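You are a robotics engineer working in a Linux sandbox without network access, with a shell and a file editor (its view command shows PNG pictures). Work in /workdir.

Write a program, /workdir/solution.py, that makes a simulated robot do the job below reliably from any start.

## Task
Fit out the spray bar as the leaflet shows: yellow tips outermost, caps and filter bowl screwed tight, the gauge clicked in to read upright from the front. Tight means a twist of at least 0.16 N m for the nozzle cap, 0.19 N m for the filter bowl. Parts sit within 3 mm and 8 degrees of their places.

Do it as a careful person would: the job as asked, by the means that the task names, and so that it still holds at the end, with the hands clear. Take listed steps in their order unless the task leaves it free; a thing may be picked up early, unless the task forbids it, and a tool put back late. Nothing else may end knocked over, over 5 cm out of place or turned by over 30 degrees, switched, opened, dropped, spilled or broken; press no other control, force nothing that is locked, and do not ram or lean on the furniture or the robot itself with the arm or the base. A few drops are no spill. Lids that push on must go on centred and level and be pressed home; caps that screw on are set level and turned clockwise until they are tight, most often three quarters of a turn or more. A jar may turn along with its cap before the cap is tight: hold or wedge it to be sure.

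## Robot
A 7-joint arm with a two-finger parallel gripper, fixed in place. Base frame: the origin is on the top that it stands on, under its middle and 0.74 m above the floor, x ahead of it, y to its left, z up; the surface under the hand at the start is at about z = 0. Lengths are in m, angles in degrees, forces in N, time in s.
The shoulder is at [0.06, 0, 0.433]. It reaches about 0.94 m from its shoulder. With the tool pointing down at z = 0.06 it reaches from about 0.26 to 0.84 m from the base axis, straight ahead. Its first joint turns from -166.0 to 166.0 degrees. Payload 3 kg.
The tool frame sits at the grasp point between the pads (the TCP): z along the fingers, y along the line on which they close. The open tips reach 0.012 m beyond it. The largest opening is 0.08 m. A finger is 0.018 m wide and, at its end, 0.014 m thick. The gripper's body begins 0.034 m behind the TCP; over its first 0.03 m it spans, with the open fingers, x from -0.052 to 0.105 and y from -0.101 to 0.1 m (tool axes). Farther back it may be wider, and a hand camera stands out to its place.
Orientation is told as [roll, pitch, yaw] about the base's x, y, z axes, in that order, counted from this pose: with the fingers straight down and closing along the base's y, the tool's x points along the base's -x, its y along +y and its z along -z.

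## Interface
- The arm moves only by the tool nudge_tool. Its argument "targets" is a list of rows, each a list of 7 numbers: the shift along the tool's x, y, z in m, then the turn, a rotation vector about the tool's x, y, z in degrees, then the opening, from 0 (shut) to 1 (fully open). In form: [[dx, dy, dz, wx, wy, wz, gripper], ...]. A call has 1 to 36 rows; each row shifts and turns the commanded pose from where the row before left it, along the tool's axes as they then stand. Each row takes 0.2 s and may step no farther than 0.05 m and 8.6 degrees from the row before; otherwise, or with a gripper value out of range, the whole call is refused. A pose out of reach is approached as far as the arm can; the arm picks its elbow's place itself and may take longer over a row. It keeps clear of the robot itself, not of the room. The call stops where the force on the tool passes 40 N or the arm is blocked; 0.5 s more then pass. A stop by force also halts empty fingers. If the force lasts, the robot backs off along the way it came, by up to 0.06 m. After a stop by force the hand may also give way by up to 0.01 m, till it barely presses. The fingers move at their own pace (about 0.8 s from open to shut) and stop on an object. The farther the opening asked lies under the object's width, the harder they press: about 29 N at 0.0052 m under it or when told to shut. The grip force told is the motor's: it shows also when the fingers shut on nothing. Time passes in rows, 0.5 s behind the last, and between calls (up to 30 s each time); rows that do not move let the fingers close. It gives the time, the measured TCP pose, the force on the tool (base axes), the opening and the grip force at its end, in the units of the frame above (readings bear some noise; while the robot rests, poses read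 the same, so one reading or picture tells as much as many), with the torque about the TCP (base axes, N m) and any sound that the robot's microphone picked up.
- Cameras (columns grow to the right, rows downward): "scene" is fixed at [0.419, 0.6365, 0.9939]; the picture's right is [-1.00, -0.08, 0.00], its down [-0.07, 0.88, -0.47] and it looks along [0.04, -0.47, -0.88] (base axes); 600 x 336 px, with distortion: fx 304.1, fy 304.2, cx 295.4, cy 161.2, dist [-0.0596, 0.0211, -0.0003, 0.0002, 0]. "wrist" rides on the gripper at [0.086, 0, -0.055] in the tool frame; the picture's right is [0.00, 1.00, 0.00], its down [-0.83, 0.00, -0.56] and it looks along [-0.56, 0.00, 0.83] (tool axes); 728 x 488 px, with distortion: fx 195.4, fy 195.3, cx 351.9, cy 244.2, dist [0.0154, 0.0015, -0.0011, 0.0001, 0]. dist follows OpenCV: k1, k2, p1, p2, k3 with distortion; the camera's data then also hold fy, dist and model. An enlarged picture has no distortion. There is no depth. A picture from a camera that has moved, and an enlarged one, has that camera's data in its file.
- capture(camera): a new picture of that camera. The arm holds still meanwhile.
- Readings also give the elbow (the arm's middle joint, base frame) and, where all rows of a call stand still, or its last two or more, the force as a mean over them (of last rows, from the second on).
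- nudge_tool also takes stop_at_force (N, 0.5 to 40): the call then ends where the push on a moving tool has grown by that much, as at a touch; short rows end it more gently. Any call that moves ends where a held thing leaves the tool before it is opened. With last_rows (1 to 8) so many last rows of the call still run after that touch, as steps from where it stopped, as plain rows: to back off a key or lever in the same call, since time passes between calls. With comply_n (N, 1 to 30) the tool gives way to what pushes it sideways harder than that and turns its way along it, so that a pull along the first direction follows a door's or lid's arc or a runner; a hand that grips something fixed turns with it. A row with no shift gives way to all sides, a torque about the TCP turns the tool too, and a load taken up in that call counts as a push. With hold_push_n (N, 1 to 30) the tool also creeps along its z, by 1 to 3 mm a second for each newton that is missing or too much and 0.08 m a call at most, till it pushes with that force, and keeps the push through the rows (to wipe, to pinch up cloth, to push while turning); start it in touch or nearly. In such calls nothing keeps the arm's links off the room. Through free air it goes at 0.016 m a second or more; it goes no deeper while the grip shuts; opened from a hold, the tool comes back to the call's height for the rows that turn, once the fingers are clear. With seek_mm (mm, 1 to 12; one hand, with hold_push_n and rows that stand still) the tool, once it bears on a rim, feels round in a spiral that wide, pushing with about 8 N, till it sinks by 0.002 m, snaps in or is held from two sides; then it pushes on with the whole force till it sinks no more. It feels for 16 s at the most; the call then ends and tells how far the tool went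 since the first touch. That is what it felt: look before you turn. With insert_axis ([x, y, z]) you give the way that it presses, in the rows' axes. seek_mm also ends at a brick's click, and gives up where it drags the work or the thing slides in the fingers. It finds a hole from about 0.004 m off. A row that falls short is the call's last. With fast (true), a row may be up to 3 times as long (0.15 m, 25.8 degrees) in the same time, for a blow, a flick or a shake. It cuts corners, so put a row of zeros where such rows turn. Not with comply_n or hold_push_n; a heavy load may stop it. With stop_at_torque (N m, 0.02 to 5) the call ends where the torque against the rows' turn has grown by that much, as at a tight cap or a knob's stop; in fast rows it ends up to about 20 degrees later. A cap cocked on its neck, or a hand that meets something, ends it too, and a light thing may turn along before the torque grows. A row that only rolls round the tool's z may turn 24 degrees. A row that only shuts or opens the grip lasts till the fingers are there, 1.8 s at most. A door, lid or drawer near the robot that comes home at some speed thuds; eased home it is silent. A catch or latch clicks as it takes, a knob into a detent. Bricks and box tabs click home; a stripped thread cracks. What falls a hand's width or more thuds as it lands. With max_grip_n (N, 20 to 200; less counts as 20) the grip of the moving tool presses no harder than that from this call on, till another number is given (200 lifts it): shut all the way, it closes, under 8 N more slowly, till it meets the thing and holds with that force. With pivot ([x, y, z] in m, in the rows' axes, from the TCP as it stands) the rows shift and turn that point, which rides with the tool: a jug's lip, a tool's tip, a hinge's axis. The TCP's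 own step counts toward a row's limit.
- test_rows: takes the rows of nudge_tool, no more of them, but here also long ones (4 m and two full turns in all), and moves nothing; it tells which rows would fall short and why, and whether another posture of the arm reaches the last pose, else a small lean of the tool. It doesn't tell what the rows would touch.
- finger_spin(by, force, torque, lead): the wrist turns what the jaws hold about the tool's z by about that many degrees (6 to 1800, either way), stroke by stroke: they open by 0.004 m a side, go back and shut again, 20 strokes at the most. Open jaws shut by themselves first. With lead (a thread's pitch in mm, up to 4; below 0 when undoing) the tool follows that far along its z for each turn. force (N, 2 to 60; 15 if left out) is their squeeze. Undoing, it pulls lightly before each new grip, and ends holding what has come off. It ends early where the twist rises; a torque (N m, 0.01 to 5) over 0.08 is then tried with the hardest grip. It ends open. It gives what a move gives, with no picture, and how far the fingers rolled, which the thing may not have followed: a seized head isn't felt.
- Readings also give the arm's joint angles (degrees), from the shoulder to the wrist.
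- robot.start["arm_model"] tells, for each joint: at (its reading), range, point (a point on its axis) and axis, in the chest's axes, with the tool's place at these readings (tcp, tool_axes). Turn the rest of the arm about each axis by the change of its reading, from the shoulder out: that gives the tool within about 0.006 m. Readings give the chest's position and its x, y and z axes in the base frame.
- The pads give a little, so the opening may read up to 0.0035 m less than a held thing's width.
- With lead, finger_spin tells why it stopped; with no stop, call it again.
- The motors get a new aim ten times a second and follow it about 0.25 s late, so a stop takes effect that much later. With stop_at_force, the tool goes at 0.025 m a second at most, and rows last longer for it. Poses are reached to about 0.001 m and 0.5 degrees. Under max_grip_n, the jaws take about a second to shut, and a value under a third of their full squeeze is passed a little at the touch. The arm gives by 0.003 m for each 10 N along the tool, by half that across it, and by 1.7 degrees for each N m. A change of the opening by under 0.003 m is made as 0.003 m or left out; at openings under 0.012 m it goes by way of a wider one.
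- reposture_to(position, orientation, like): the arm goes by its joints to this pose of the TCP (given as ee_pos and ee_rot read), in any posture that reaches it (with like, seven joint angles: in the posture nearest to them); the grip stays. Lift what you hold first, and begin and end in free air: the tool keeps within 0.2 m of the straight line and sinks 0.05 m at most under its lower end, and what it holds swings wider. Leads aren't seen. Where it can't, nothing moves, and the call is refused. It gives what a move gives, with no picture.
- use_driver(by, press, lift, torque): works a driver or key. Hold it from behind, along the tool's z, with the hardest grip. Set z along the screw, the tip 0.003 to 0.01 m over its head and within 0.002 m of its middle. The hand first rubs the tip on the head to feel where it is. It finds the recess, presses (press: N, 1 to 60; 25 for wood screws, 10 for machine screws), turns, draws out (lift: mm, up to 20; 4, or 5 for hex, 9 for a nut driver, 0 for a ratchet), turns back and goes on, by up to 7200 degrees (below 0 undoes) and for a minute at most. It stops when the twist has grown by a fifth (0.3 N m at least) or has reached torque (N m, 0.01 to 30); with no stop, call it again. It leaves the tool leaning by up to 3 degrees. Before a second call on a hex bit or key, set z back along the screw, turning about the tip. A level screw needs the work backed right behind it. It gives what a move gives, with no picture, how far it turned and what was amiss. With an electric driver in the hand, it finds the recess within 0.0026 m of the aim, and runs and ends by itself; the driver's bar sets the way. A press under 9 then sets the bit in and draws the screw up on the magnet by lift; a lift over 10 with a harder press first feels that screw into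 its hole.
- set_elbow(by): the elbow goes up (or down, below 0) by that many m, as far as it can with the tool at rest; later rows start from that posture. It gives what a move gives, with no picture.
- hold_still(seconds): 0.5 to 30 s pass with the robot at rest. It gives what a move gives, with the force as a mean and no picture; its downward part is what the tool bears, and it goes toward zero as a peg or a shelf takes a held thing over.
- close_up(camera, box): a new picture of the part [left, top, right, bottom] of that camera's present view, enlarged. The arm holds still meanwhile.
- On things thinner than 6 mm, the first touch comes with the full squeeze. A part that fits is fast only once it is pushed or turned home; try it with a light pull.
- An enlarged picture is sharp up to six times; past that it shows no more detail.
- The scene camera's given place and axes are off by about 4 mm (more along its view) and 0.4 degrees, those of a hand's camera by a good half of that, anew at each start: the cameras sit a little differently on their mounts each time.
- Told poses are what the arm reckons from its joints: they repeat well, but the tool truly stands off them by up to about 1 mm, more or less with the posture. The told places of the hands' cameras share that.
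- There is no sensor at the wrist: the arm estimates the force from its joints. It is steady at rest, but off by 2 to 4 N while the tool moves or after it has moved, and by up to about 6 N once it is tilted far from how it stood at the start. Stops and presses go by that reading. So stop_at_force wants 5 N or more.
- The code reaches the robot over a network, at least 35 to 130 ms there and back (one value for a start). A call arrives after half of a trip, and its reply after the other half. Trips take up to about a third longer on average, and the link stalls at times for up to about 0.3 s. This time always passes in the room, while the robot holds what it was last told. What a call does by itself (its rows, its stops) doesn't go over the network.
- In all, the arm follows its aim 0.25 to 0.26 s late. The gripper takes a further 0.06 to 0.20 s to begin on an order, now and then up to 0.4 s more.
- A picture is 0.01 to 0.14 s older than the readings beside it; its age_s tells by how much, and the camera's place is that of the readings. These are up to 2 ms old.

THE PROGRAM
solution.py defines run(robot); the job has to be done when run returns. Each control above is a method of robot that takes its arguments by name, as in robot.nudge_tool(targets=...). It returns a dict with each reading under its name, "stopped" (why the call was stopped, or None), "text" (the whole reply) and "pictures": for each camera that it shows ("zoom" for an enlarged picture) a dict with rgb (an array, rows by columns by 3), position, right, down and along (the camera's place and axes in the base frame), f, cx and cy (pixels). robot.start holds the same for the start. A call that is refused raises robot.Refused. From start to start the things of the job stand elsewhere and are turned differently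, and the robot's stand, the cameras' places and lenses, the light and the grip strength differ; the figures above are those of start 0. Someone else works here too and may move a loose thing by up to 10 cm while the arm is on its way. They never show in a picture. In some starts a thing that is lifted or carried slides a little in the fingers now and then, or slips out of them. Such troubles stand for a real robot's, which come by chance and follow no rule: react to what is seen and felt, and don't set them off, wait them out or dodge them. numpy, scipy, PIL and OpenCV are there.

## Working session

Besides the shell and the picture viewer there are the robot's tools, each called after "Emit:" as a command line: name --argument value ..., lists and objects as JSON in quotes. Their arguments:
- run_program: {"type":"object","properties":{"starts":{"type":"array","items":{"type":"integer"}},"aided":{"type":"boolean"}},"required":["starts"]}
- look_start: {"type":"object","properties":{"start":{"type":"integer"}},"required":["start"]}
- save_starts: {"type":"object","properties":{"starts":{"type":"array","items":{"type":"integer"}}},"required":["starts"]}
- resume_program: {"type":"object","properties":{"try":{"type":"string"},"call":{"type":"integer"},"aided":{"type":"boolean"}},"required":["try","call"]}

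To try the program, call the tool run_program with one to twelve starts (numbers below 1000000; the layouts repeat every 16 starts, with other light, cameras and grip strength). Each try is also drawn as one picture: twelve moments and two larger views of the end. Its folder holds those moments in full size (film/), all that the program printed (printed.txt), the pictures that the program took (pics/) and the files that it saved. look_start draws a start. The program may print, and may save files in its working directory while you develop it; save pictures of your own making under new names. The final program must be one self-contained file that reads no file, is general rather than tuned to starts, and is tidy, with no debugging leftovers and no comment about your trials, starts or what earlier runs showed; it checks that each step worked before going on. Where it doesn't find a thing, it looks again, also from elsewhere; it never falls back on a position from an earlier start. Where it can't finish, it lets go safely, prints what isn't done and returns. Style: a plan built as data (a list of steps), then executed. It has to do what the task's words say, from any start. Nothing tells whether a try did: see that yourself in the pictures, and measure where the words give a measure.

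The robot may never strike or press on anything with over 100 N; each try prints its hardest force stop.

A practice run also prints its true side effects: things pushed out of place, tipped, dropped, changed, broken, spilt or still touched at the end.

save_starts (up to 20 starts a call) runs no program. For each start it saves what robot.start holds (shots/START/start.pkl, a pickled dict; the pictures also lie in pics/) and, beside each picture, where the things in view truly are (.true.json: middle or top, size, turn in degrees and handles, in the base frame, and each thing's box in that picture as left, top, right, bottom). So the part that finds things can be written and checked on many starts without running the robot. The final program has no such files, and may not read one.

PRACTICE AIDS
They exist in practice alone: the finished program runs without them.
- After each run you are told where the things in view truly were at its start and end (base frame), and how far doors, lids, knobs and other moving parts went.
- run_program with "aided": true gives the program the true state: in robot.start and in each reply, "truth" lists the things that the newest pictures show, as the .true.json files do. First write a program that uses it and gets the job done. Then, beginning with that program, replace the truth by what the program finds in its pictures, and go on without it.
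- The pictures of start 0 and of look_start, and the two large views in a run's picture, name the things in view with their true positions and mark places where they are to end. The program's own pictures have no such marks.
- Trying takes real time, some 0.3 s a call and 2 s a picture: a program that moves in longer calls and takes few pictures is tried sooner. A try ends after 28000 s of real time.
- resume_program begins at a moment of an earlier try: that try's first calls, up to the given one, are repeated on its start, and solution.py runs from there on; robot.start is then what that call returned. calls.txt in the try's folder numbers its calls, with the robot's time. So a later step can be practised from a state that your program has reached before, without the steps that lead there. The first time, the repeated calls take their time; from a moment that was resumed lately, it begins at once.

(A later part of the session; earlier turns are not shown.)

```bash
cd /workdir; cat src/b_vision.py
```

```text
# ---------------------------------------------------------------- pictures

# Mixes of log red, green and blue that make a colour stand out against the bench.
CHANNELS = {
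    'red': (1., -1., 0.),
    'yellow': (0.7, 0.3, -1.),
    'blue': (-0.7, -0.3, 1.),
    'green': (-0.8, 1., -0.2),
    'dark': (-1 / 3, -1 / 3, -1 / 3),
    'light': (1 / 3, 1 / 3, 1 / 3),
    'pale': (1.2, -1.8, 1.2),
}


class View:
    """A picture, the frame of its camera (right, down, along) and the boxes of the hand that are in its way."""

    def __init__(self, picture, camera, blockers=()):
        self.camera, self.blockers, self.channels = camera, list(blockers), {}
        self.focal = np.array([picture['f'], picture.get('fy', picture['f'])])
        self.centre = np.array([picture['cx'], picture['cy']])
        self.dist = np.array(picture.get('dist', np.zeros(5)), float)
        self.size = np.array(picture['rgb'].shape[1::-1])
        self.log = np.log(cv2.GaussianBlur(picture['rgb'].astype(np.float32), (0, 0), 0.7) + 8)

    def project(self, points):
        local = self.camera.inner(points)
        depth = np.maximum(local[..., 2], 1e-3)
        x, y = np.clip(local[..., 0] / depth, -5, 5), np.clip(local[..., 1] / depth, -5, 5)
        k1, k2, p1, p2, k3 = self.dist
        r2 = x * x + y * y
        gain = 1 + r2 * (k1 + r2 * (k2 + r2 * k3))
        bent = [x * gain + 2 * p1 * x * y + p2 * (r2 + 2 * x * x), y * gain + 2 * p2 * x * y + p1 * (r2 + 2 * y * y)]
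        return np.stack(bent, -1) * self.focal + self.centre

    def shows(self, points, margin=0.001):
        pixels = self.project(points)
        shown = ((pixels > 3) & (pixels < self.size - 4)).all(-1) & (self.camera.inner(points)[..., 2] > 0.01)
        for box in self.blockers:
            shown &= ~box.hides(self.camera.origin, points, margin)
        return shown

    def pixels_per_metre(self, point):
        return self.focal[0] / self.camera.inner(point)[2]

    def channel(self, name):
        if name not in self.channels:
            self.channels[name] = self.log @ np.float32(CHANNELS[name])
        return self.channels[name]

    def point_at(self, pixel, height):
        """The point of that height which a pixel shows."""
        lens = np.array([[self.focal[0], 0, self.centre[0]], [0, self.focal[1], self.centre[1]], [0, 0, 1]])
        way = self.camera.axes @ np.r_[cv2.undistortPoints(np.array([[pixel]], float), lens, self.dist).ravel(), 1]
        return self.camera.origin + way * (height - self.camera.origin[2]) / min(way[2], -0.05)

    def cover(self, solids, above=-0.005):
        """The pixels that the solids cover, as far as they stand above a height."""
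        mask = np.zeros(self.size[::-1], np.uint8)
        for solid in solids:
            points = solid.skin(0.02)
            points = points[(self.camera.inner(points)[:, 2] > 0.015) & (points[:, 2] > above)]
            if len(points) > 2:
                cv2.fillConvexPoly(mask, cv2.convexHull(np.round(self.project(points)).astype(np.int32)), 1)
        return mask > 0


def sample(image, pixels):
    return ndimage.map_coordinates(image, [pixels[..., 1], pixels[..., 0]], order=1, mode='nearest')


def find_edges(view, image, points, tangents, outward, reach):
    """For points of a contour: the steepest outward fall of the image nearby, as pixels, normals and strengths."""
    pixels = view.project(points)
    normals = unit(view.project(points + 1e-5 * tangents) - pixels)[:, ::-1] * (1, -1)
    normals *= np.sign(((view.project(points + 1e-5 * outward) - pixels) * normals).sum(1))[:, None]
    steps = np.arange(-reach - 1.5, reach + 1.6, 0.5)
    profile = sample(image, pixels[:, None] + steps[:, None] * normals[:, None])
    fall = profile[:, :-4] + profile[:, 1:-3] - profile[:, 3:-1] - profile[:, 4:]
    steps = steps[2:-2]
    best = (fall * (1 - 0.3 * (steps / reach) ** 2))[:, 1:-1].argmax(1) + 1
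    before, peak, after = (fall[np.arange(len(best)), best + k] for k in (-1, 0, 1))
    offset = steps[best] + 0.5 * np.clip(0.5 * (before - after) / np.minimum(before - 2 * peak + after, -1e-6), -1, 1)
    return pixels + offset[:, None] * normals, normals, peak / 2


def solve(residuals, count):
    """One Gauss-Newton step from zero."""
    now = residuals(np.zeros(count))
    slopes = np.stack([(residuals(step) - now) / 1e-3 for step in np.eye(count) * 1e-3], 1)
    return -np.linalg.lstsq(slopes, now, rcond=None)[0]


class Shape:
    """A solid of revolution. Its outline is a list of (radius, height, coloured) in mm, where coloured
    tells whether the stretch that ends there stands out in the channel. Where the flanks mirror
    their surroundings, the rims alone make the contour."""

    def __init__(self, channel, outline, contrast=0.12, flanks=True):
        table = np.array(outline, float)
        self.channel, self.contrast, self.flanks = channel, contrast, flanks
        self.r, self.z, self.coloured = table[:, 0] * MM, table[:, 1] * MM, table[1:, 2] > 0
        self.radius, self.height = self.r.max(), self.z.max()

    def lowest_point(self, pose):
        return pose.foot[2] + (self.z * pose.axis[2] - self.r * np.hypot(*pose.axis[:2])).min()

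    def rims(self, pose):
        """Points round all corners of the outline."""
        return np.vstack([Cylinder(Pose(pose.at(z), pose.axis), r, 0).skin(1) for r, z in zip(self.r, self.z)])

    def looks_coloured(self, eye, points):
        """Whether the rays from the eye through the points first meet a coloured stretch (all in own axes)."""
        way = points - eye
        nearest, coloured = np.full(len(points), np.inf), np.zeros(len(points), bool)
        with np.errstate(all='ignore'):
            for r0, z0, r1, z1, flag in zip(self.r, self.z, self.r[1:], self.z[1:], self.coloured):
                if z0 == z1:
                    t = (z0 - eye[2]) / way[:, 2]
                    r = np.linalg.norm(eye[:2] + t[:, None] * way[:, :2], axis=1)
                    hits = [(t, (r - r0) * (r - r1) <= 0)]
                else:
                    slope = (r1 - r0) / (z1 - z0)
                    start, gain = r0 + slope * (eye[2] - z0), slope * way[:, 2]
                    a = (way[:, :2] ** 2).sum(1) - gain ** 2
                    b = way[:, :2] @ eye[:2] - start * gain
                    root = np.sqrt(b * b - a * (eye[:2] @ eye[:2] - start ** 2))
                    hits = [(t, (eye[2] + t * way[:, 2] - z0) * (eye[2] + t * way[:, 2] - z1) <= 0)
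                            for t in ((-b - root) / a, (-b + root) / a)]
                for t, valid in hits:
                    first = valid & (t > 0) & (t < nearest)
                    nearest[first], coloured[first] = t[first], flag
        return coloured

    def contour(self, pose, view):
        """The visible border of the coloured area: points, tangents and outward directions."""
        across = unit(np.cross(pose.axis, view.camera.origin - pose.foot + 1e-7))
        frame = Frame(pose.foot, np.stack([np.cross(across, pose.axis), across, pose.axis], 1))
        eye = frame.inner(view.camera.origin)
        pitch = (self.radius + self.height) / 50
        points, tangents = [], []
        for r, z in zip(self.r, self.z):
            angles = np.linspace(0, 2 * np.pi, int(2 * np.pi * r / pitch), endpoint=False)
            points.append(np.stack([r * np.cos(angles), r * np.sin(angles), z + 0 * angles], 1))
            tangents.append(np.stack([-np.sin(angles), np.cos(angles), 0 * angles], 1))
        for r0, z0, r1, z1 in zip(self.r, self.z, self.r[1:], self.z[1:]):
            cosine = 2 if z0 == z1 else (r0 + (r1 - r0) / (z1 - z0) * (eye[2] - z0)) / max(eye[0], 1e-9)
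            if self.flanks and abs(cosine) < 1:
                shares = np.arange(0.5, abs(z1 - z0) / pitch)[:, None] * pitch / abs(z1 - z0)
                for side in (-1, 1):
                    radial = np.array([cosine, side * np.sqrt(1 - cosine ** 2), 0])
                    a, b = radial * r0 + UP * z0, radial * r1 + UP * z1
                    points.append(a + (b - a) * shares)
                    tangents.append(unit(b - a) + 0 * shares)
        points, tangents = np.vstack(points), np.vstack(tangents)
        aside = unit(np.cross(tangents, points - eye))
        left, right = (self.looks_coloured(eye, points + side * 3e-5 * aside) for side in (-1, 1))
        keep = (left != right) & view.shows(frame.outer(points))
        outward = np.where(left[:, None], aside, -aside)
        return frame.outer(points[keep]), tangents[keep] @ frame.axes.T, outward[keep] @ frame.axes.T

    def search(self, pose, view, span, plane=np.eye(3)[:2]):
        """The best of a grid of shifts of the pose in a plane, and how well its contour lies on edges."""
        points, _, outward = (array[::2] for array in self.contour(pose, view))
        if len(points) < 8:
            return pose, 0.
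        image, score = view.channel(self.channel), 0.
        while span > 0.0003:
            pitch = span / 6
            shifts = lattice(*[np.arange(-6, 7) * pitch] * 2) @ plane
            aside = outward * max(0.8 * pitch, 1.2 / view.pixels_per_metre(pose.foot))
            inside, outside = (sample(image, view.project(points + shifts[:, None] + side * aside)) for side in (-1, 1))
            scores = np.clip((inside - outside) / (3 * self.contrast), -1, 1).mean(1)
            score, shift = scores.max(), shifts[scores.argmax()]
            pose, points, span = Pose(pose.foot + shift, pose.axis), points + shift, span / 4
        return pose, score

    def likeness(self, pose, view):
        """The share of the contour that has the colour inside it and not outside."""
        points, _, outward = self.contour(pose, view)
        if len(points) < 12:
            return 0.
        image, aside = view.channel(self.channel), outward * max(0.8 * MM, 1.5 / view.pixels_per_metre(pose.foot))
        inside, outside = (sample(image, view.project(points + side * aside)) for side in (-1, 1))
        return float(np.mean(inside - outside > 1.5 * self.contrast))

    def sight(self, pose, view, reach):
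        """Points of the contour, each with the pixel where its edge shows, the edge's normal and its strength."""
        points, tangents, outward = self.contour(pose, view)
        return points, *find_edges(view, view.channel(self.channel), points, tangents, outward, reach)

    def fit(self, pose, view, shift_doubt, turn_doubt=(0, 0, 0), axes=np.eye(3), expected=None, hinge=None):
        """Fits the contour to the edges of a view. The doubts (m and degrees, in the given axes) tell how far
        it may stray from the expected pose, turning about the height of the hinge. Gives the pose and
        the share of the contour that lies on edges."""
        expected, hinge = expected or pose, hinge or self.height / 2
        doubts = np.r_[shift_doubt, np.radians(turn_doubt), 0.4] + 1e-9
        swell, quality = 0., 0.
        for reach in (9, 6, 4, 3, 2.5, 2.5):
            points, edges, normals, strength = self.sight(pose, view, reach)
            if len(points) < 12:
                return pose, 0.
            hub, pixels = pose.at(hinge), view.project(points)
            strayed = np.r_[(hub - expected.at(hinge)) @ axes, np.cross(expected.axis, pose.axis) @ axes, swell]
            error = ((edges - pixels) * normals).sum(1) - swell
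            moves = [axis + 0 * points for axis in axes.T] + [np.cross(axis, points - hub) for axis in axes.T]
            slopes = np.stack([((view.project(points + 1e-6 * move) - pixels) * normals).sum(1) / 1e-6
                               for move in moves] + [np.ones(len(points))], 1)
            sharp = np.clip(strength / self.contrast - 0.5, 0, 1)
            weight = np.sqrt(sharp / (1 + (3 * error / reach) ** 2) * 50 / len(points))
            step = doubts * np.linalg.lstsq(np.vstack([np.eye(7), slopes * doubts * weight[:, None]]),
                                            np.r_[-strayed / doubts, error * weight], rcond=None)[0]
            axis = turn(np.degrees(axes @ step[3:6])) @ pose.axis
            pose = Pose(hub + axes @ step[:3] - axis * hinge, axis)
            swell, quality = swell + step[6], float(np.mean((np.abs(error) < 1.8) & (strength > self.contrast)))
        return pose, quality

    def locate(self, pose, view, span, turn_doubt=(0, 0, 0), height_doubt=0.0015):
        """The pose within a span of the given one that fits a view, and the likeness there."""
        pose, _ = self.fit(self.search(pose, view, span)[0], view, (0.003, 0.003, height_doubt), turn_doubt)
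        return pose, self.likeness(pose, view)

    def righted(self, pose, view):
        """The pose with foot and head the right way round, for shapes whose contour doesn't tell."""
        return pose

    def follow(self, expected, view, play):
        """The pose of a part in the fingers, which may have slid down between them or turned about the pads."""
        pads, axes = view.tool.outer(PAD_MIDDLE), tool_axes(bearing(view.tool.axes[:, 1]) - 90)
        hinge = (pads - expected.foot) @ expected.axis
        pose, quality = self.fit(expected, view, (0.0002, 0.0004, 0.0002), (0.3, 0.5, 0.3), axes)
        if self.likeness(pose, view) > 0.6 and np.linalg.norm((pose.foot - expected.foot) @ axes[:, ::2]) < play:
            return expected
        plane, doubts = axes.T[::2] * [[0.25], [1]], (0.0006, 0.0004, 0.003)
        starts = [self.search(Pose(pads + rotation @ (expected.foot - pads), rotation @ expected.axis), view, 0.01, plane)
                  for rotation in turn(np.arange(-40, 41, 5)[:, None] * axes[:, 1])]
        slid = self.fit(starts[len(starts) // 2][0], view, doubts, (0.3, 0.3, 0.3), axes, expected, hinge)
        turned = self.fit(max(starts, key=lambda start: start[1])[0], view, doubts, (0.3, 6, 0.3), axes, expected, hinge)
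        unlikely = 0.15 + angle_between(turned[0].axis, expected.axis) / 100
        return (pose, slid[0], turned[0])[np.argmax([quality - 0.05, slid[1], turned[1] - unlikely])]


def disc(radius):
    return Shape('dark', [(0, 0, 0), (radius, 0, 1)])


class Band(Shape):
    """A ring that lies on a red flange as wide as itself, and is known by hiding the red there."""

    def likeness(self, pose, view):
        toward = unit((view.camera.origin - pose.foot) * (1, 1, 0))
        near = pose.foot + turn(np.linspace(-50, 50, 15)[:, None] * UP) @ toward * self.radius
        ring, flange = (sample(view.channel('red'), view.project(near + UP * height)) for height in (0.0025, -0.004))
        return float(np.mean(flange - ring > 0.4))


class Sleeve(Shape):
    """The cap. Its contour is alike from both ends, but its head has a narrow hole and its foot a wide bore."""
    RINGS = (0.0055, 0.0108, 0.0152)

    def righted(self, pose, view):
        head_on = pose.axis @ (view.camera.origin - pose.at(self.height / 2)) > 0
        end = Pose(pose.at(self.height * head_on), pose.axis * (1 if head_on else -1))
        rings = np.array([Cylinder(end, radius, 0).skin(1) for radius in self.RINGS])
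        if angle_between(end.axis, view.camera.origin - end.foot) > 72 or view.shows(rings).mean() < 0.7:
            return pose
        hole, bore = np.abs(np.diff(sample(view.channel('light'), view.project(rings)), axis=0))
        doubt = np.median(bore - hole if head_on else hole - bore)
        return Pose(pose.at(self.height), -pose.axis) if doubt > 0.2 else pose


class Dial(Shape):
    """The gauge. Its case is a mirror, so it is known by its white face with the hub, the needle and the ticks
    or, where that is turned away, by its brass stem."""
    FACE, HUB = Shape('light', [(0, 0, 0), (23.5, 0, 1)], 0.1), disc(2.25)
    TICK_ANGLES, TICK_RADII = -13. * np.arange(21), np.where(np.arange(21) % 5, 20., 19.35) * MM

    def shows_face(self, pose, view):
        return angle_between(pose.axis, view.camera.origin - pose.at(self.height)) < 68

    def on_face(self, pose, radii, angles):
        across = unit(np.cross(pose.axis, [0.48, 0.64, 0.6]))
        angles = np.radians(angles)[..., None]
        directions = across * np.cos(angles) + np.cross(pose.axis, across) * np.sin(angles)
        return pose.at(self.height) + np.asarray(radii)[..., None] * directions

    def ticks(self, pose, view):
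        """The angle of the scale's zero, and where each tick shows and how clearly."""
        spokes = self.on_face(pose, np.linspace(0.006, 0.015, 12), np.arange(360.)[:, None])
        zero = ndimage.gaussian_filter1d(sample(view.channel('red'), view.project(spokes)).mean(1), 3, mode='wrap').argmax()
        radii, sides = np.arange(17, 23.1, 0.15)[:, None] * MM, np.linspace(-6, 6, 33)
        dark = sample(view.channel('dark'), view.project(self.on_face(pose, radii, zero + self.TICK_ANGLES[:, None, None] + sides)))
        dark -= np.median(dark, 2, keepdims=True)
        strength = dark.max((1, 2))
        weight = np.maximum(dark - 0.4 * strength[:, None, None], 1e-9)
        radius, side = ((weight * value).sum((1, 2)) / weight.sum((1, 2)) for value in (radii, sides))
        points = self.on_face(pose, radius, zero + self.TICK_ANGLES + side)
        return zero + np.median(side), points, strength * ((weight > 1e-6).mean((1, 2)) < 0.2)

    def needle(self, pose, view):
        return self.on_face(pose, 1., self.ticks(pose, view)[0]) - pose.at(self.height)

    def sight(self, pose, view, reach):
        if not self.shows_face(pose, view):
            return super().sight(pose, view, reach)
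        zero, found, strength = self.ticks(pose, view)
        points = self.on_face(pose, self.TICK_RADII, zero + self.TICK_ANGLES)
        shown = np.repeat(np.flatnonzero(view.shows(points)), 4)
        normals = np.resize([[1., 0.], [0., 1.], [-1., 0.], [0., -1.]], (len(shown), 2))
        return points[shown], view.project(found[shown]), normals, strength[shown]

    def legibility(self, pose, view):
        """The share of the ticks that show where they should."""
        if not self.shows_face(pose, view):
            return 0.
        points, pixels, _, strength = self.sight(pose, view, 0)
        near = np.linalg.norm(view.project(points) - pixels, axis=1) < 0.8 * MM * view.pixels_per_metre(pose.foot)
        return float(np.mean(near & (strength > self.contrast))) if len(points) > 24 else 0.

    def likeness(self, pose, view):
        if not self.shows_face(pose, view):
            return super().likeness(pose, view)
        return max(self.legibility(pose, view), self.FACE.likeness(Pose(pose.at(self.height), pose.axis), view))

    def search(self, pose, view, span, plane=np.eye(3)[:2]):
        if not self.shows_face(pose, view):
            return super().search(pose, view, span, plane)
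        face, score = self.FACE.search(Pose(pose.at(self.height), pose.axis), view, span, plane)
        hub, _ = self.HUB.search(face, view, 0.004, plane)
        by_face, by_hub = (Pose(top.at(-self.height), pose.axis) for top in (face, hub))
        legibility = self.legibility(by_hub, view)
        return by_hub if legibility > 0.3 else by_face, (score + legibility) / 2

    def fit(self, pose, view, *doubts):
        fitted, quality = super().fit(pose, view, *doubts)
        return fitted if quality > 0.4 else pose, quality


def pad_edges():
    """Edges of the black pads of the open hand, in the tool frame: points, tangents and outward directions."""
    shares = np.linspace(0, 1, 14)[:, None]
    rows = []
    for side in (-1, 1):
        for a, b, outward in (((-9, 41, -5.35), (-9, 46, -5.35), (0, 0, -1)),
                              ((9, 42.5, 9.4), (9, 47.5, 9.4), (0, 0, 1)),
                              ((9, 49.3, -4), (9, 49.3, 7), (0, 1, 0))):
            a, b, outward = (np.array(vector) * (1, side, 1) for vector in (a, b, outward))
            rows.append(np.stack([(a + (b - a) * shares) * MM, unit(b - a) + 0 * shares, outward + 0 * shares]))
    return np.concatenate(rows, 1)


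def fit_mount(pictures, told):
    """The camera's true frame in the tool frame, from pictures of the open fingers, and the share of edges found."""
    points, tangents, outward = pad_edges()
    views = [View(picture, told) for picture in pictures]
    images = [view.channel('dark') for view in views]
    doubts = np.array([2 * MM] * 3 + [0.15] * 3)

    def place(change):
        for view in views:
            view.camera = Frame(told.origin + change[:3] * doubts[:3], turn(change[3:] * doubts[3:]) @ told.axes)

    def contrast(change):
        place(change)
        return sum(np.clip(sample(image, view.project(points - outward * 0.6 * MM))
                           - sample(image, view.project(points + outward * 0.6 * MM)), -0.5, 0.5).sum()
                   for view, image in zip(views, images))

    shifts = lattice(np.arange(-3.6, 3.7, 0.4), np.arange(-3.6, 3.7, 0.4), np.arange(-7, 7.1, 1)) @ told.axes.T
    change = max((np.r_[shift, 0, 0, 0] for shift in shifts), key=contrast)
    for reach in (6, 4, 3, 2.5, 2.5):
        place(change)
        found = [find_edges(view, image, points, tangents, outward, reach) for view, image in zip(views, images)]

        def errors(step):
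            place(change + step)
            return np.concatenate([((view.project(points) - edges) * normals).sum(1)
                                   for view, (edges, normals, _) in zip(views, found)])

        sharp = np.concatenate([strength for _, _, strength in found]) > 0.15
        weight = sharp * np.sqrt(1 / (1 + (4 * errors(0) / reach) ** 2) / len(views))
        change = change + solve(lambda step: np.r_[errors(step) * weight, change + step], 6)
    quality = np.mean(sharp & (np.abs(errors(0)) < 1))
    return views[0].camera, quality


def tint_of(view):
    """Red against green and green against blue, which shadows leave alone."""
    return view.log[..., :2] - view.log[..., 1:]


def bench_tint(views):
    """The tint of the bench's green top: the commonest one among the greenish pixels."""
    tints = np.vstack([tint_of(view)[::4, ::4].reshape(-1, 2) for view in views])
    greenness = tints[:, 1] - tints[:, 0]
    return np.median(tints[greenness > np.percentile(greenness, 90) - 0.1], 0)


def sort_pixels(view, bench):
    """Masks of the colours that matter, given the bench's tint."""
    tint, light = tint_of(view) - np.float32(bench), view.channel('light')
    masks = {'bench': np.linalg.norm(tint, axis=-1) < 0.14}
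    for name, direction, strength in (('red', -9, 0.65), ('yellow', 63, 0.45), ('green', 147, 0.33), ('blue', -125, 0.45),
                                      ('neutral', -45, 0.13)):
        along, across = tint @ level(direction)[:2], tint @ level(direction + 90)[:2]
        masks[name] = (along > strength) & (np.abs(across) < 0.5 * along + 0.05)
    small = [cv2.resize(np.float32(image), None, fx=0.125, fy=0.125, interpolation=cv2.INTER_AREA)
             for image in (masks['bench'] * light, masks['bench'])]
    lit, share = (cv2.GaussianBlur(image, (0, 0), 3) + 1e-3 * image.mean() + 1e-9 for image in small)
    light = light - cv2.resize(lit / share, light.shape[::-1])
    shadow = masks['bench'] & (light > -0.9) & (cv2.morphologyEx(light, cv2.MORPH_BLACKHAT, np.ones((19, 19))) < 0.45)
    masks['black'] = (light < -0.45) & (np.linalg.norm(tint, axis=-1) < 0.45) & ~shadow
    masks['pale'] = masks['neutral'] & ~masks['red'] & (light > -0.1)
    masks['grey'] = masks['neutral'] & (light < 0)
    masks['other'] = ~masks['bench']
    return masks
```

```bash
cd /workdir; cat src/c_bench.py
```

```text
# ---------------------------------------------------------------- the parts and the bar

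@dataclass(eq=False)
class Kind:
    """A kind of part. Heights are in m from its foot; entry, catch and seat are heights of its foot above the bench."""
    name: str
    count: int
    shape: Shape            # as seen loose
    colour: str             # the mask that shows it
    mark: float             # the height of what that mask shows
    width: float            # where it is gripped
    grip: float             # the height for the middle of the pads
    lowest: float           # the pads stay above this height
    entry: float            # where it begins to overlap what it goes onto
    catch: float            # below this it has found its way in
    seat: float             # where it belongs
    guide: tuple            # the shape of what it goes onto, and the height of that
    held: Shape = None      # as seen in the hand, if that differs
    fitted: Shape = None    # as seen on the bar, if that differs
    tilts: tuple = (0,)     # how far its axis rises when it lies on its side
    squeeze: float = 0.     # the opening that holds it
    torque: float = 0.      # the twist to screw it on with
    push: float = 7.        # the force to seat it with
    stride: float = 0.      # the opening with which the fingertips press it home
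    slack: float = 0.       # how far it may tilt when it is let go on the bench
    play: float = 0.0006    # how far it may seem to shift in the fingers without having slid
    perch: float = 0.       # the height of its foot on a stand of its own

    def __post_init__(self):
        self.held, self.fitted = self.held or self.shape, self.fitted or self.shape
        self.waist = self.shape.z[np.abs(2 * self.shape.r - self.width) < 0.0006][[0, -1]]

    def resting_poses(self, point, mark, support=0.):
        """The ways a part may rest with its mark over a point: first upright, then upside down and on its side."""
        axes = [UP] if self in REVERSIBLE else [UP, -UP]
        axes += [level(heading) * np.cos(np.radians(tilt)) + UP * np.sin(np.radians(tilt))
                 for tilt in self.tilts for heading in range(0, 360, 15)]
        poses = [Pose(point - axis * mark, axis) for axis in axes]
        return [Pose(pose.foot + UP * (support - self.shape.lowest_point(pose)), pose.axis) for pose in poses]


STRAINER_HEAD = [(10.5, 24, 1), (10.5, 32, 1), (5.2, 32, 1), (5.2, 41, 1), (3.9, 43, 1), (0, 43, 1)]
TIP_OUTLINE = [(0, 0, 0), (10.5, 0, 1), (10.5, 3.1, 1), (9.7, 4, 1), (7.8, 4, 1), (7.8, 17.6, 1), (4.9, 22, 1), (2.5, 22, 1),
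               (0, 22, 0)]
SEAL_OUTLINE = [(0, 0, 0), (9.9, 0, 1), (10.5, 0.6, 1), (10.5, 3.4, 1), (9.9, 4, 1)]
ELEMENT_HEAD = [(13, 42, 0), (13, 54.5, 1), (11.6, 56, 1), (0, 56, 1)]
PORT_BORE, NECK_BORE, COUPLER_BORE = (disc(7.05), 0.0735), (disc(13.6), 0.0590), (disc(5.3), 0.0650)
BARE_STRAINER = Shape('red', [(0, 24, 0), *STRAINER_HEAD])
SEALED_STRAINER = Shape('red', [(0, 24, 0), *STRAINER_HEAD[:2], (10.5, 35.4, 0), (9.9, 36, 0), (5.2, 36, 0), *STRAINER_HEAD[3:]])
COVERED_STRAINER = Shape('red', [(0, 24, 0), *STRAINER_HEAD[:2], (10.5, 40, 0), (0, 40, 0)])
STANDING_ELEMENT = Shape('green', [(0, 20, 0), (13, 20, 0), *ELEMENT_HEAD], 0.08)

STRAINER = Kind('strainer', 4, Shape('red', [(0, 0, 0), (5.5, 0, 1), (6.5, 1.5, 1), (6.5, 6.2, 1), (6.5, 20, 0), (6.5, 24, 1),
                                             *STRAINER_HEAD]),
                'red', mark=0.031, width=0.021, grip=0.0335, lowest=0.025, entry=0.074, catch=0.060, seat=0.050,
                guide=PORT_BORE, fitted=BARE_STRAINER, tilts=(10,))
SEAL = Kind('seal', 4, Shape('dark', [*SEAL_OUTLINE, (0, 4, 1)], 0.25),
            'black', mark=0.003, width=0.021, grip=0.005, lowest=-0.002, entry=0.093, catch=0.089, seat=0.082,
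            guide=(BARE_STRAINER, 0.050), tilts=(0,), squeeze=0.0195, slack=60, perch=0.015,
            held=Shape('dark', [(5.7, 0, 0), *SEAL_OUTLINE[1:], (5.7, 4, 1), (5.7, 0, 1)], 0.25),
            fitted=Band('dark', [*SEAL_OUTLINE, (5.2, 4, 1), (5.2, 9, 0), (3.9, 11, 0), (0, 11, 0)]))
YELLOW_TIP, BLUE_TIP = (
    Kind(f'{colour} tip', 2, Shape(colour, TIP_OUTLINE, flanks=False), colour, mark=0.010, width=0.0156, grip=0.014,
         lowest=0.0054, entry=0.093, catch=0.090, seat=0.086, guide=(SEALED_STRAINER, 0.050), tilts=(-10,), slack=22)
    for colour in ('yellow', 'blue'))
CAP = Kind('cap', 4, Sleeve('dark', [(0, 0, 0), (16.4, 0, 1), (17.05, 2, 1), (17.05, 24.3, 1), (16.6, 25, 1), (16.6, 27, 1),
                                     (15.8, 28, 1), (0, 28, 1)]),
           'black', mark=0.020, width=0.034, grip=0.017, lowest=0.005, entry=0.108, catch=0.078, seat=0.0655,
           guide=(COVERED_STRAINER, 0.050), torque=0.28, slack=22, play=0.001)
ELEMENT = Kind('filter element', 1, Shape('green', [(0, 0, 0), (11.6, 0, 1), (13, 1.5, 1), (13, 14, 1), *ELEMENT_HEAD], 0.08),
               'green', mark=0.050, width=0.026, grip=0.046, lowest=0.036, entry=0.060, catch=0.052, seat=0.044,
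               guide=NECK_BORE, fitted=STANDING_ELEMENT)
BOWL = Kind('filter bowl', 1, Shape('pale', [(0, 0, 0), (23.4, 0, 1), (23.4, 17.2, 1), (21.3, 17.2, 1), (21.2, 55.6, 1),
                                             (17.2, 60, 1), (13.9, 61, 1), (0, 61, 1)], 0.06),
            'pale', mark=0.025, width=0.0425, grip=0.040, lowest=0.025, entry=0.100, catch=0.064, seat=0.0515,
            guide=(STANDING_ELEMENT, 0.044), tilts=(-3, -56), torque=0.32, slack=10, play=0.0016)
GAUGE = Kind('gauge', 1, Dial('yellow', [(0, 0, 0), (3.8, 0, 1), (4.8, 1, 1), (4.8, 18, 1), (8, 18, 1), (8, 26, 1), (25, 26, 0),
                                         (25, 48, 0), (0, 48, 0)]),
             'pale', mark=0.048, width=0.050, grip=0.039, lowest=0.028, entry=0.066, catch=0.056, seat=0.048,
             guide=COUPLER_BORE, tilts=(0, 38), push=26., stride=0.034, play=0., perch=0.007)
KINDS = (STRAINER, SEAL, YELLOW_TIP, BLUE_TIP, CAP, ELEMENT, GAUGE, BOWL)
REVERSIBLE = (SEAL, ELEMENT)

# The bar's frame: from the filter neck along the bar, and away from its label. Sockets: place, radius, top, bore.
SOCKETS = {'neck': (0., 0.018, 0.060, NECK_BORE), 'coupler': (0.337, 0.011, 0.066, COUPLER_BORE),
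           **{f'port {k + 1}': (0.0745 + 0.065 * k, 0.015, 0.074, PORT_BORE) for k in range(4)}}
BAR_HEIGHT = 0.044
STEM_MARK, STEM_RADIUS = 0.018, 0.008


def patch(xs, ys, height=0.):
    return lattice(xs, ys, [height])


def rim(length, width):
    """Points round a rectangle on the bench."""
    return np.vstack([patch(np.linspace(-0.45, 0.45, 12) * length, [-width / 2, width / 2]),
                      patch([-length / 2, length / 2], np.linspace(-0.4, 0.4, 5) * width)])


# What the fixed things look like from above: points of one height each, their mask, and how much they count.
BAR_LOOK = [(patch(np.linspace(-0.015, 0.32, 14), [-0.01, 0.01], 0.045), 'grey', 1.),
            (rim(0.416, 0.072) + (0.164, 0, 0), 'other', 1.),
            (rim(0.448, 0.104) + (0.164, 0, 0), 'bench', 1.),
            (patch([0.33, 0.337, 0.344], [-0.007, 0, 0.007], 0.06), 'yellow', 0.5)]
TRAY_LOOK = [(rim(0.19, 0.093), 'pale', 1.), (rim(0.218, 0.121), 'bench', 1.)]
LEAFLET_LOOK = [(patch(np.linspace(-0.205, 0.205, 24), [0.005, 0.03]), 'other', 1.),
                (patch(np.linspace(-0.2, 0.2, 24), [-0.005, -0.02]), 'bench', 1.),
                (patch([-0.23, -0.215, 0.215, 0.23], [0.005, 0.015]), 'bench', 0.3)]


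class Overview:
    """The masks of several views, laid out on level planes."""
    CELL, CORNER, CELLS = 0.004, np.array([-0.6, -1.1]), np.array([450, 550])

    def __init__(self, views, tint):
        self.views, self.masks, self.planes = views, [sort_pixels(view, tint) for view in views], {}
        self.places = lattice(*map(np.arange, self.CELLS)) * self.CELL + self.CORNER

    def plane(self, colour, height):
        """Bench is what any view shows as bench; another colour has to show in all views."""
        if (colour, height) not in self.planes:
            points = np.c_[self.places, np.full(len(self.places), height)]
            seen, shown = np.zeros((2, len(points)))
            for view, masks in zip(self.views, self.masks):
                pixels = view.project(points)
                free = ~view.cover([box.grown(0.002) for box in view.blockers + ROBOT_BODY[:2]])
                visible = ndimage.map_coordinates(free, pixels.T[::-1], order=0) & (view.camera.inner(points)[:, 2] > 0.05)
                seen += visible
                shown += visible * sample(np.float32(masks[colour]), pixels)
            plane = np.minimum(shown, 1) if colour == 'bench' else shown / np.maximum(seen, 1)
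            self.planes[colour, height] = np.float32(plane).reshape(self.CELLS)
        return self.planes[colour, height]

    def scores(self, look, places, heading):
        total = 0.
        for points, colour, weight in look:
            cells = (places[:, None] + (points @ turn(UP * heading).T)[:, :2] - self.CORNER) / self.CELL
            total += weight * cv2.remap(self.plane(colour, points[0, 2]), np.float32(cells[..., ::-1]), None,
                                        cv2.INTER_LINEAR).mean(1)
        return total / sum(weight for _, _, weight in look)

    def match(self, look, places, headings):
        """The frame on the bench where a look fits best, and how well."""
        for _ in range(2):
            scores = np.array([self.scores(look, places, heading) for heading in headings])
            row, column = np.unravel_index(scores.argmax(), scores.shape)
            place, heading = places[column], headings[row]
            places, headings = place + lattice(*[np.arange(-12, 13, 2) * MM] * 2), heading + np.arange(-3, 3.1, 0.5)
        return Frame.on_bench(*place, heading), scores.max()

    def where(self, colour, height, stride=2):
        """The places that show a colour."""
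        shown = self.plane(colour, height)[::stride, ::stride] > 0.6
        return self.places.reshape(*self.CELLS, 2)[::stride, ::stride][shown]

    def bench_top(self):
        """The bench's top as a flat box."""
        green = cv2.morphologyEx(np.uint8(self.plane('bench', 0.) > 0.6), cv2.MORPH_OPEN, np.ones((5, 5)))
        labels, _ = ndimage.label(cv2.dilate(green, np.ones((7, 7))))
        largest = (labels == np.bincount(labels[labels > 0]).argmax()) & (green > 0)
        middle, size, heading = cv2.minAreaRect(np.float32(self.places[largest.ravel()]))
        return Box(Frame.on_bench(*middle, heading), np.r_[size, 0] / -2 - UP * 0.1, np.r_[size, 0] / 2)


# ---------------------------------------------------------------- what stands where

@dataclass(eq=False)
class Thing:
    kind: Kind
    pose: Pose
    socket: str = None
    floor: float = 0.

    @property
    def solid(self):
        return Cylinder(self.pose, self.kind.shape.radius, self.kind.shape.height)

    @property
    def shape(self):
        return self.kind.fitted if self.socket else self.kind.shape

    def settle(self):
        """Raises a pose that was measured as sunk into the floor."""
        self.pose = Pose(self.pose.foot + UP * max(self.floor - self.kind.shape.lowest_point(self.pose), 0), self.pose.axis)


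class Bench:
    """The fixed things, the loose parts and the parts on the bar."""

    def __init__(self, views):
        self.tint = bench_tint(views)
        overview = Overview(views, self.tint)
        self.top = overview.bench_top()
        places = overview.where('grey', 0.045)
        places = places[self.holds(places)]
        if not len(places):
            raise Trouble('the spray bar was not found')
        self.bar, bar_score = overview.match(BAR_LOOK, places, np.arange(0, 360, 3))
        heading = bearing(self.bar.axes[:, 0])
        around = self.bar.outer(patch(np.arange(-0.45, 0.65, 0.008), np.arange(-0.3, 0.3, 0.008)))[:, :2]
        tray, tray_score = overview.match(TRAY_LOOK, around, heading + np.arange(-90, 90, 6))
        behind = self.bar.outer(patch(np.arange(-0.3, 0.6, 0.008), np.arange(0.06, 0.33, 0.008)))[:, :2]
        leaflet, leaflet_score = overview.match(LEAFLET_LOOK, behind, heading + np.arange(-30, 31, 3))
        if min(bar_score, tray_score, leaflet_score) < 0.7:
            raise Trouble('the spray bar, the tray or the leaflet was not found')
        self.tray = Box(tray, (-0.102, -0.053, 0), (0.102, 0.053, 0.005))
        self.leaflet = [Box(leaflet @ Frame(np.zeros(3), turn([-30, 0, 0])), (-0.215, -0.003, 0), (0.215, 0.008, 0.31)),
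                        Box(leaflet, (-0.215, 0, 0), (0.215, 0.196, 0.003))]
        self.loose, self.fitted, self.doubted, self.perches, self.handled = [], [], [], [], set()

    def holds(self, places, margin=0.):
        """Which places lie on the bench's top."""
        return (np.abs(self.top.frame.inner(np.c_[places, 0 * places[:, 0]]))[:, :2] < self.top.high[:2] - margin).all(1)

    def socket(self, name, height=0.):
        return Pose(self.bar.outer([SOCKETS[name][0], 0, height]), UP)

    def slabs(self):
        """The fixed things with a flat top: the bar, its foot plate, the tray and the foot of the gauge's stand."""
        return [Box(self.bar, (-0.025, -0.022, 0), (0.357, 0.021, BAR_HEIGHT)),
                Box(self.bar, (-0.051, -0.043, 0), (0.379, 0.043, 0.004)), self.tray,
                *(Box(BASE.shifted(place), (-0.032, -0.032, 0), (0.032, 0.032, 0.005)) for kind, place in self.perches if kind is GAUGE)]

    def fittings(self):
        """The sockets on top of the bar, the hose barb at its end and the two dark feet under it."""
        level_ones = [((-0.052, 0, 0.022), 0, 0.011, 0.027), ((0.037, -0.025, 0.008), 90, 0.014, 0.05), ((0.307, -0.025, 0.008), 90, 0.014, 0.05)]
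        return [*(Cylinder(self.socket(name), radius, top) for name, (_, radius, top, _) in SOCKETS.items()),
                *(Cylinder(Pose(np.array(end), level(heading)).outer(self.bar), *size) for end, heading, *size in level_ones)]

    def posts(self):
        """What rises from the stands: the gauge's holder, the pegs of the seals and the cups across from them."""
        posts = []
        for kind, place in self.perches:
            across = self.tray.frame.axes[:, 1] * np.sign(self.tray.frame.inner(place)[1])
            posts += [Cylinder(Pose(place - across * offset, UP), radius, height) for offset, radius, height in
                      ([(0, 0.011, 0.028)] if kind is GAUGE else [(0, 0.0075, 0.015), (0, 0.0045, 0.025), (0.052, 0.012, 0.02)])]
        return posts

    def walls(self):
        """Walls are taken to stand at every edge of the bench but the robot's."""
        robot = self.top.frame.inner(np.zeros(3))
        sides = sorted(np.vstack([np.eye(3)[:2], -np.eye(3)[:2]]), key=lambda side: np.abs(side) @ self.top.high - side @ robot)
        return [Box(self.top.frame.shifted(self.top.frame.axes @ side * (np.abs(side) @ self.top.high + 2)), [-2] * 3, [2] * 3)
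                for side in sides[1:]]

    def obstacles(self, but=None, floor=0.):
        """Everything that stands on or round the bench, but what shares the axis of a given pose.
        Tops that are no higher than a given floor count as a little lower."""
        solids = [*self.fittings(), *self.posts(), *(thing.solid for thing in self.loose + self.fitted + self.doubted)]
        solids = [solid for solid in solids if but is None or np.linalg.norm((solid.pose.foot - but.foot)[:2]) > 0.005]
        slabs = [Box(slab.frame, slab.low, slab.high - UP * 0.008 * (slab.high[2] < floor + 0.001)) for slab in self.slabs()]
        return [*solids, *slabs, *self.leaflet, *self.walls(), *ROBOT_BODY]

    def screens(self, eye, point, radius, but=None):
        """What may stand in the way of a look at a ball round a point."""
        return [solid for solid in self.obstacles(but or Pose(point, UP)) if solid.hides(eye, point[None], radius)]

    def align_bar(self, sightings):
        """Lays the bar's frame through the sockets that were seen, given as (name, place)."""
        along = np.array([SOCKETS[name][0] for name, _ in sightings])
        if len(along) < 3 or np.ptp(along) < 0.12:
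            raise Trouble('the sockets of the spray bar were not found')
        places = np.array([place[:2] for _, place in sightings])
        heading = bearing((along - along.mean()) @ places)
        self.bar = Frame.on_bench(*np.median(places - along[:, None] * level(heading)[:2], 0), heading)

    def floor(self, point):
        """The height of the top that lies under a point."""
        return max([slab.high[2] for slab in self.slabs() if slab.high[2] < point[2] and slab.distance(point * (1, 1, 0)) < 0.002],
                   default=0.)

    def is_perched(self, kind, point):
        """Whether a part at a point sits on its stand. Each stand is known by the part that was first seen on it."""
        gaps = [np.linalg.norm((place - point)[:2]) for other, place in self.perches if other is kind]
        unknown = len(gaps) < kind.count and (kind is GAUGE or self.tray.distance(point * (1, 1, 0)) < 0.003)
        return kind.perch > 0 and (unknown or min(gaps, default=1) < 0.005)

    def supports(self, kind, view, pixel, mark):
        """The heights that a part may rest at if its mark lies at a pixel."""
        if self.is_perched(kind, view.point_at(pixel, kind.perch + mark)):
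            return [kind.perch]
        low, high = (self.floor(view.point_at(pixel, height + min(mark, 0.03))) for height in (0.004, BAR_HEIGHT))
        return [low, high] if high == BAR_HEIGHT and kind in self.handled else [low]

    def identify(self, kind, view, pixel, mark):
        """The best pose of a part whose mark lies at a pixel, and its quality."""
        shape, upright, others = kind.shape, [], []
        for support in self.supports(kind, view, pixel, mark):
            for pose in kind.resting_poses(view.point_at(pixel, support + mark), mark, support):
                shift = view.point_at(pixel, pose.at(mark)[2]) - pose.at(mark)
                found = shape.search(Pose(pose.foot + shift, pose.axis), view, 0.014)
                if pose.axis[2] < 0.999:
                    others.append(found)
                    continue
                upright.append(shape.fit(found[0], view, (0.004, 0.004, 0.002)))
                if upright[-1][1] > 0.85:
                    return upright[-1]
        for pose, _ in sorted(others, key=lambda found: -found[1])[:3]:
            pose, quality = shape.fit(pose, view, (0.004, 0.004, 0.001), (3, 3, 10) if pose.is_lying else (0, 0, 0))
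            upright.append((pose, quality - 0.08))
        return max(upright, key=lambda fitted: fitted[1])

    def at_hand(self, kind):
        return [thing for thing in self.loose if thing.kind is kind]

    def missing(self, kind):
        return kind.count - sum(thing.kind is kind for thing in self.loose + self.fitted)

    def notice(self, view, zoom, but=None):
        """Brings the list of loose parts up to date with a whole picture; zoom gives enlarged views of it.
        Only parts of a kind that has been handled can have come to lie on the bar."""
        masks = sort_pixels(view, self.tint)
        screens = view.cover([box.grown(0.003) for box in (*view.blockers, *ROBOT_BODY[:2], *self.leaflet)])
        body, plate, *stands = (slab.grown(0.002) for slab in self.slabs())
        flanks = view.cover([body]) & ~view.cover([body], BAR_HEIGHT)
        for kind in KINDS:
            neutral = kind.colour in ('black', 'pale')
            fittings, bar = (view.cover(solids, -0.005 if neutral else kind.mark) for solids in (self.fittings(), [body] + [plate] * neutral))
            hidden = screens | fittings | view.cover([stand.grown(0.006) for stand in {GAUGE: stands[:1], BOWL: stands}.get(kind, [])])
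            mask = ndimage.binary_fill_holes(masks[kind.colour]) & ~hidden
            doubtful = [thing for thing in self.at_hand(kind) if thing is not but and self.looks_amiss(thing, view, hidden | bar)]
            self.loose = [thing for thing in self.loose if thing not in doubtful]
            passed_over = flanks & neutral if kind in self.handled and kind.colour != 'pale' else bar
            self.find_new(kind, view, zoom, mask & ~passed_over, kind.mark, min(kind.shape.radius, 0.015))
            for thing in doubtful:
                spot = view.cover([thing.solid])
                if self.missing(kind) and self.is_vacant(thing.pose.at(kind.mark)) and (spot & mask).sum() > 0.1 * spot.sum():
                    self.loose.append(thing)
        self.find_new(GAUGE, view, zoom, masks['yellow'] & ~screens & ~view.cover(self.fittings()), STEM_MARK, STEM_RADIUS)

    def looks_amiss(self, thing, view, hidden):
        """Whether a part's place is in plain view, but the part doesn't show there."""
        shape, spot = thing.shape, view.cover([thing.solid])
        others = view.cover([other.solid for other in self.loose + self.fitted if other is not thing])
        if not view.shows(thing.solid.skin(1)).all() or (spot & (hidden | others)).sum() > 0.2 * spot.sum() \
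                or np.linalg.norm(thing.pose.foot - view.camera.origin) > 0.4:
            return False
        return shape.likeness(shape.search(thing.pose, view, 0.006)[0], view) < 0.55

    def is_vacant(self, point):
        return all(np.linalg.norm(point - thing.pose.at(thing.kind.mark)) > 0.014 for thing in self.loose)

    def find_new(self, kind, view, zoom, mask, mark, size):
        """Looks closely at the blobs of about that size which no known part accounts for."""
        for _ in range(12):
            if not self.missing(kind):
                return
            known = [Cylinder(Pose(thing.pose.at(-0.004), thing.pose.axis), thing.kind.shape.radius + 0.004, thing.kind.shape.height + 0.008)
                     for thing in self.loose + self.fitted + self.doubted
                     if thing.kind.colour == kind.colour or kind.colour in ('black', 'pale')]
            mask = mask & ~view.cover(known)
            depth = ndimage.gaussian_filter(ndimage.distance_transform_edt(mask), 1)
            peaks = np.argwhere((depth == ndimage.maximum_filter(depth, 7)) & (depth > 0.9))[:, ::-1]
            points = np.array([view.point_at(peak, mark) for peak in peaks]).reshape(-1, 3)
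            sizes = (depth[peaks[:, 1], peaks[:, 0]] + 0.7) / np.array([view.pixels_per_metre(point) for point in points])
            likely = np.flatnonzero(self.holds(points[:, :2], 0.008) & (sizes > 0.45 * size) & (sizes < 2.2 * kind.shape.radius))
            if not len(likely):
                return
            index = likely[sizes[likely].argmax()]
            close = zoom(points[index], 0.06 + 1.5 * kind.shape.height)
            close.blockers += self.screens(close.camera.origin, points[index], kind.shape.height)
            pose, quality = self.identify(kind, close, close.project(points[index]), mark)
            pose = kind.shape.righted(pose, close)
            thing = Thing(kind, pose, floor=self.floor(np.r_[pose.at(kind.shape.height / 2)[:2], kind.shape.lowest_point(pose) + 0.008]))
            if quality > (0.66 if kind.colour == 'black' else 0.55) and self.is_vacant(pose.at(kind.mark)) \
                    and close.shows(thing.solid.skin(0.01) + UP * 0.003).mean() > 0.5 \
                    and self.holds(pose.at(kind.shape.height / 2)[None, :2], 0.008)[0]:
                self.loose.append(thing)
                if self.is_perched(kind, pose.foot) and all(np.linalg.norm((place - pose.foot)[:2]) > 0.02 for _, place in self.perches):
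                    self.perches.append((kind, pose.foot * (1, 1, 0)))
            spot = view.cover([Cylinder(Pose(points[index] - UP * size, UP), 1.3 * size, 2 * size)])
            mask = mask & ~spot
```

```bash
cd /workdir; cat src/d_arm.py
```

```text
# ---------------------------------------------------------------- the arm

class Kinematics:
    """The arm's model, for many postures at once."""

    def __init__(self, start):
        model = start['arm_model']
        chest = Frame(np.array(start['chest position']), np.array(start['chest axes']).T)
        self.rest = np.array(model['at'])
        self.low, self.high = np.array(model['range']).T
        self.points, self.hinges = chest.outer(model['point']), unit(np.array(model['axis']) @ chest.axes.T)
        self.tool = chest @ Frame(np.array(model['tcp']), Rotation.from_matrix(np.array(model['tool_axes']).T).as_matrix())
        self.shoulder = self.points[1]

    def forward(self, postures):
        """TCP, tool axes, and a point and the axis of each joint."""
        rotation, shift = np.tile(np.eye(3), (len(postures), 1, 1)), np.zeros((len(postures), 3))
        points, hinges = [], []
        for point, hinge, angle in zip(self.points, self.hinges, (postures - self.rest).T):
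            points.append(rotation @ point + shift)
            hinges.append(rotation @ hinge)
            rotation = rotation @ turn(angle[:, None] * hinge)
            shift = points[-1] - rotation @ point
        return rotation @ self.tool.origin + shift, rotation @ self.tool.axes, np.stack(points, 1), np.stack(hinges, 1)

    def frames(self, postures):
        return list(map(Frame, *self.forward(postures)[:2]))

    def inverse(self, origins, axes, postures, margin=3.):
        """Postures near the given ones that reach the poses, and which of them do."""
        for _ in range(30):
            tcp, now, points, hinges = self.forward(postures)
            twist = Rotation.from_matrix(axes @ now.transpose(0, 2, 1)).as_rotvec()
            error = np.hstack([origins - tcp, 0.3 * twist])
            slopes = np.concatenate([np.cross(hinges, tcp[:, None] - points), 0.3 * hinges], 2)
            for _ in range(2):
                normal = slopes.transpose(0, 2, 1) @ slopes + 2e-4 * np.eye(6)
                step = np.degrees(slopes @ np.linalg.solve(normal, error[..., None]))[..., 0]
                stuck = ((postures <= self.low + margin) & (step < 0)) | ((postures >= self.high - margin) & (step > 0))
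                slopes = slopes * ~stuck[..., None]
            step *= np.minimum(1, 20 / (np.abs(step).max(1, keepdims=True) + 1e-9))
            postures = np.clip(postures + step, self.low + margin, self.high - margin)
        return postures, np.linalg.norm(error, axis=1) < 3e-4

    def seeds(self, origins, axes):
        """First guesses for each pose: the plain posture, and the wrist swung to either side."""
        azimuth = bearing(origins - self.shoulder)
        heading = bearing(axes[:, :, 1]) - 90
        guesses = []
        for swing in ((0, 0, 0, 0), (-28, 9, -95, 77), (28, -9, 95, -77), (25, -39, -55, 45), (-25, 39, 55, -45)):
            roll = (azimuth - heading + swing[3] + 225) % 360 - 225
            guesses.append(np.stack([azimuth + swing[0], 30 + 0 * roll, swing[1] + 0 * roll, 135 + 0 * roll,
                                     swing[2] + 0 * roll, 15 + 0 * roll, roll], 1))
        return np.clip(np.stack(guesses, 1), self.low, self.high)

    def link_clearance(self, postures, obstacles):
        """How far the links from the elbow to the flange stay from the obstacles."""
        tcp, axes, points, hinges = self.forward(postures)
        elbow, wrist, pointing = points[:, 3], points[:, 4], axes[:, :, 2]
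        balls = [(elbow + (wrist - elbow) * share, radius)
                 for share, radius in ((0, 0.09), (0.25, 0.08), (0.5, 0.08), (0.75, 0.085), (1, 0.075))]
        balls += [(wrist + hinges[:, 5] * 0.085, 0.063), (wrist + hinges[:, 5] * 0.075 - unit(wrist - elbow) * 0.09, 0.05)]
        balls += [(tcp - pointing * back, radius) for back, radius in ((0.13, 0.047), (0.17, 0.05), (0.21, 0.055), (0.25, 0.05))]
        centres = np.stack([centre for centre, _ in balls], 1)
        return (clearance(centres, obstacles) - [radius for _, radius in balls]).min(1)


class Arm:
    """Moves the tool and takes pictures. The rows of a move add up on the commanded pose, which aim follows."""

    def __init__(self, robot):
        self.robot, self.model = robot, Kinematics(robot.start)
        self.heard, self.lost_hold = '', False
        self.read(robot.start)
        self.aim, self.opening = self.tool, min(self.gap, 0.08)
        self.lens = robot.start['pictures']['wrist']
        self.told_mount = self.mount = self.tool.inverse() @ self.told_camera(self.lens)

    def read(self, reply):
        self.reply = reply
        axes = Rotation.from_euler('xyz', reply['ee_rot'], degrees=True).as_matrix() @ TOOL_DOWN
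        self.tool = Frame(np.array(reply['ee_pos']), axes)
        self.posture, self.gap = np.array(reply['joint angles']), reply['finger_gap']
        self.heard += str(reply.get('heard') or '')
        self.lost_hold |= 'left the tool' in str(reply['stopped'])
        return reply['stopped']

    def call(self, control, **arguments):
        """Runs a control that leaves the tool wherever it ends."""
        stopped = self.read(getattr(self.robot, control)(**arguments))
        self.aim = self.tool
        return stopped

    def move(self, goal, step=0.03, opening=None, rest=0, **options):
        """Moves the tool along a straight line. Gives the reason if it was stopped."""
        if opening is not None:
            self.opening = opening
        shift = goal.origin - self.aim.origin
        twist = Rotation.from_matrix(self.aim.axes.T @ goal.axes).as_rotvec(degrees=True)
        count = int(max(1, np.ceil(np.linalg.norm(shift) / step), np.ceil(np.linalg.norm(twist) / 6)))
        grip = float(np.clip(self.opening / 0.08, 0, 1))
        rows = [[*(shift / count @ self.aim.axes @ turn(twist * k / count)).tolist(), *(twist / count).tolist(), grip]
                for k in range(count)] + [[0.] * 6 + [grip]] * rest
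        for first in range(0, len(rows), 36):
            stopped = self.read(self.robot.nudge_tool(targets=rows[first:first + 36], **options))
            if stopped:
                self.aim = self.tool
                return stopped
        strayed = np.linalg.norm(self.tool.origin - goal.origin) > 1.3 * MM
        self.aim = self.tool if strayed else goal
        return None

    def reach(self, goal, step=0.03):
        """A move through free air that has to arrive."""
        for _ in range(3):
            stopped = self.move(goal, step)
            if stopped and 'left the tool' not in stopped:
                raise Trouble(f'the arm was stopped ({stopped})')
            if self.aim is goal:
                return
        if np.linalg.norm(self.tool.origin - goal.origin) > 3 * MM:
            raise Trouble('the arm fell short')

    def set_opening(self, opening, **options):
        self.move(self.aim, opening=opening, **options)

    def swing(self, goal, posture, splits=3):
        """Goes to a pose by the joints; in halves, if the whole is refused. Tells whether the arm got there."""
        angles = Rotation.from_matrix(goal.axes @ TOOL_DOWN).as_euler('xyz', degrees=True)
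        try:
            stopped = self.call('reposture_to', position=goal.origin.tolist(), orientation=angles.tolist(),
                                like=posture.tolist())
        except self.robot.Refused:
            halfway = (self.posture + posture) / 2
            return splits > 0 and self.swing(self.model.frames(halfway[None])[0], halfway, splits - 1) \
                and self.swing(goal, posture, splits - 1)
        if stopped or np.linalg.norm(self.tool.origin - goal.origin) > 5 * MM:
            raise Trouble(f'the arm did not arrive ({stopped})')
        self.aim = goal
        return True

    @staticmethod
    def told_camera(picture):
        axes = np.stack([picture['right'], picture['down'], picture['along']], 1)
        return Frame(np.array(picture['position']), Rotation.from_matrix(axes).as_matrix())

    def picture(self, point=None, width=None):
        """The wrist camera's whole picture, or one enlarged to show that width around a point."""
        self.read(self.robot.hold_still(seconds=0.5))
        if point is None:
            return self.robot.capture(camera='wrist')['pictures']['wrist']
        whole = View(self.lens, self.tool @ self.mount)
        zoom = np.clip(whole.size[1] / (width * whole.pixels_per_metre(point)), 1.2, 6)
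        half = whole.size / zoom / 2
        middle = np.clip(whole.project(point), half, whole.size - half)
        box = [int(edge) for edge in (*(middle - half), *(middle + half))]
        return self.robot.close_up(camera='wrist', box=box)['pictures']['zoom']

    def blockers(self, tool):
        return [Box(tool @ box.frame, box.low, box.high) for box in finger_boxes(self.gap) + HAND_BODY[:1]]

    def look(self, point=None, width=None):
        picture = self.picture(point, width)
        tool = self.told_camera(picture) @ self.told_mount.inverse()
        view = View(picture, tool @ self.mount, self.blockers(tool))
        view.tool = tool
        return view

    def calibrate(self, pictures, views):
        """Finds the camera's true place from pictures of the open fingers, and corrects the views taken so far."""
        mount, quality = fit_mount(pictures, self.told_mount)
        if quality < 0.5:
            raise Trouble('the fingers were not seen clearly')
        self.mount = mount
        for view in views:
            view.camera = view.tool @ mount
```

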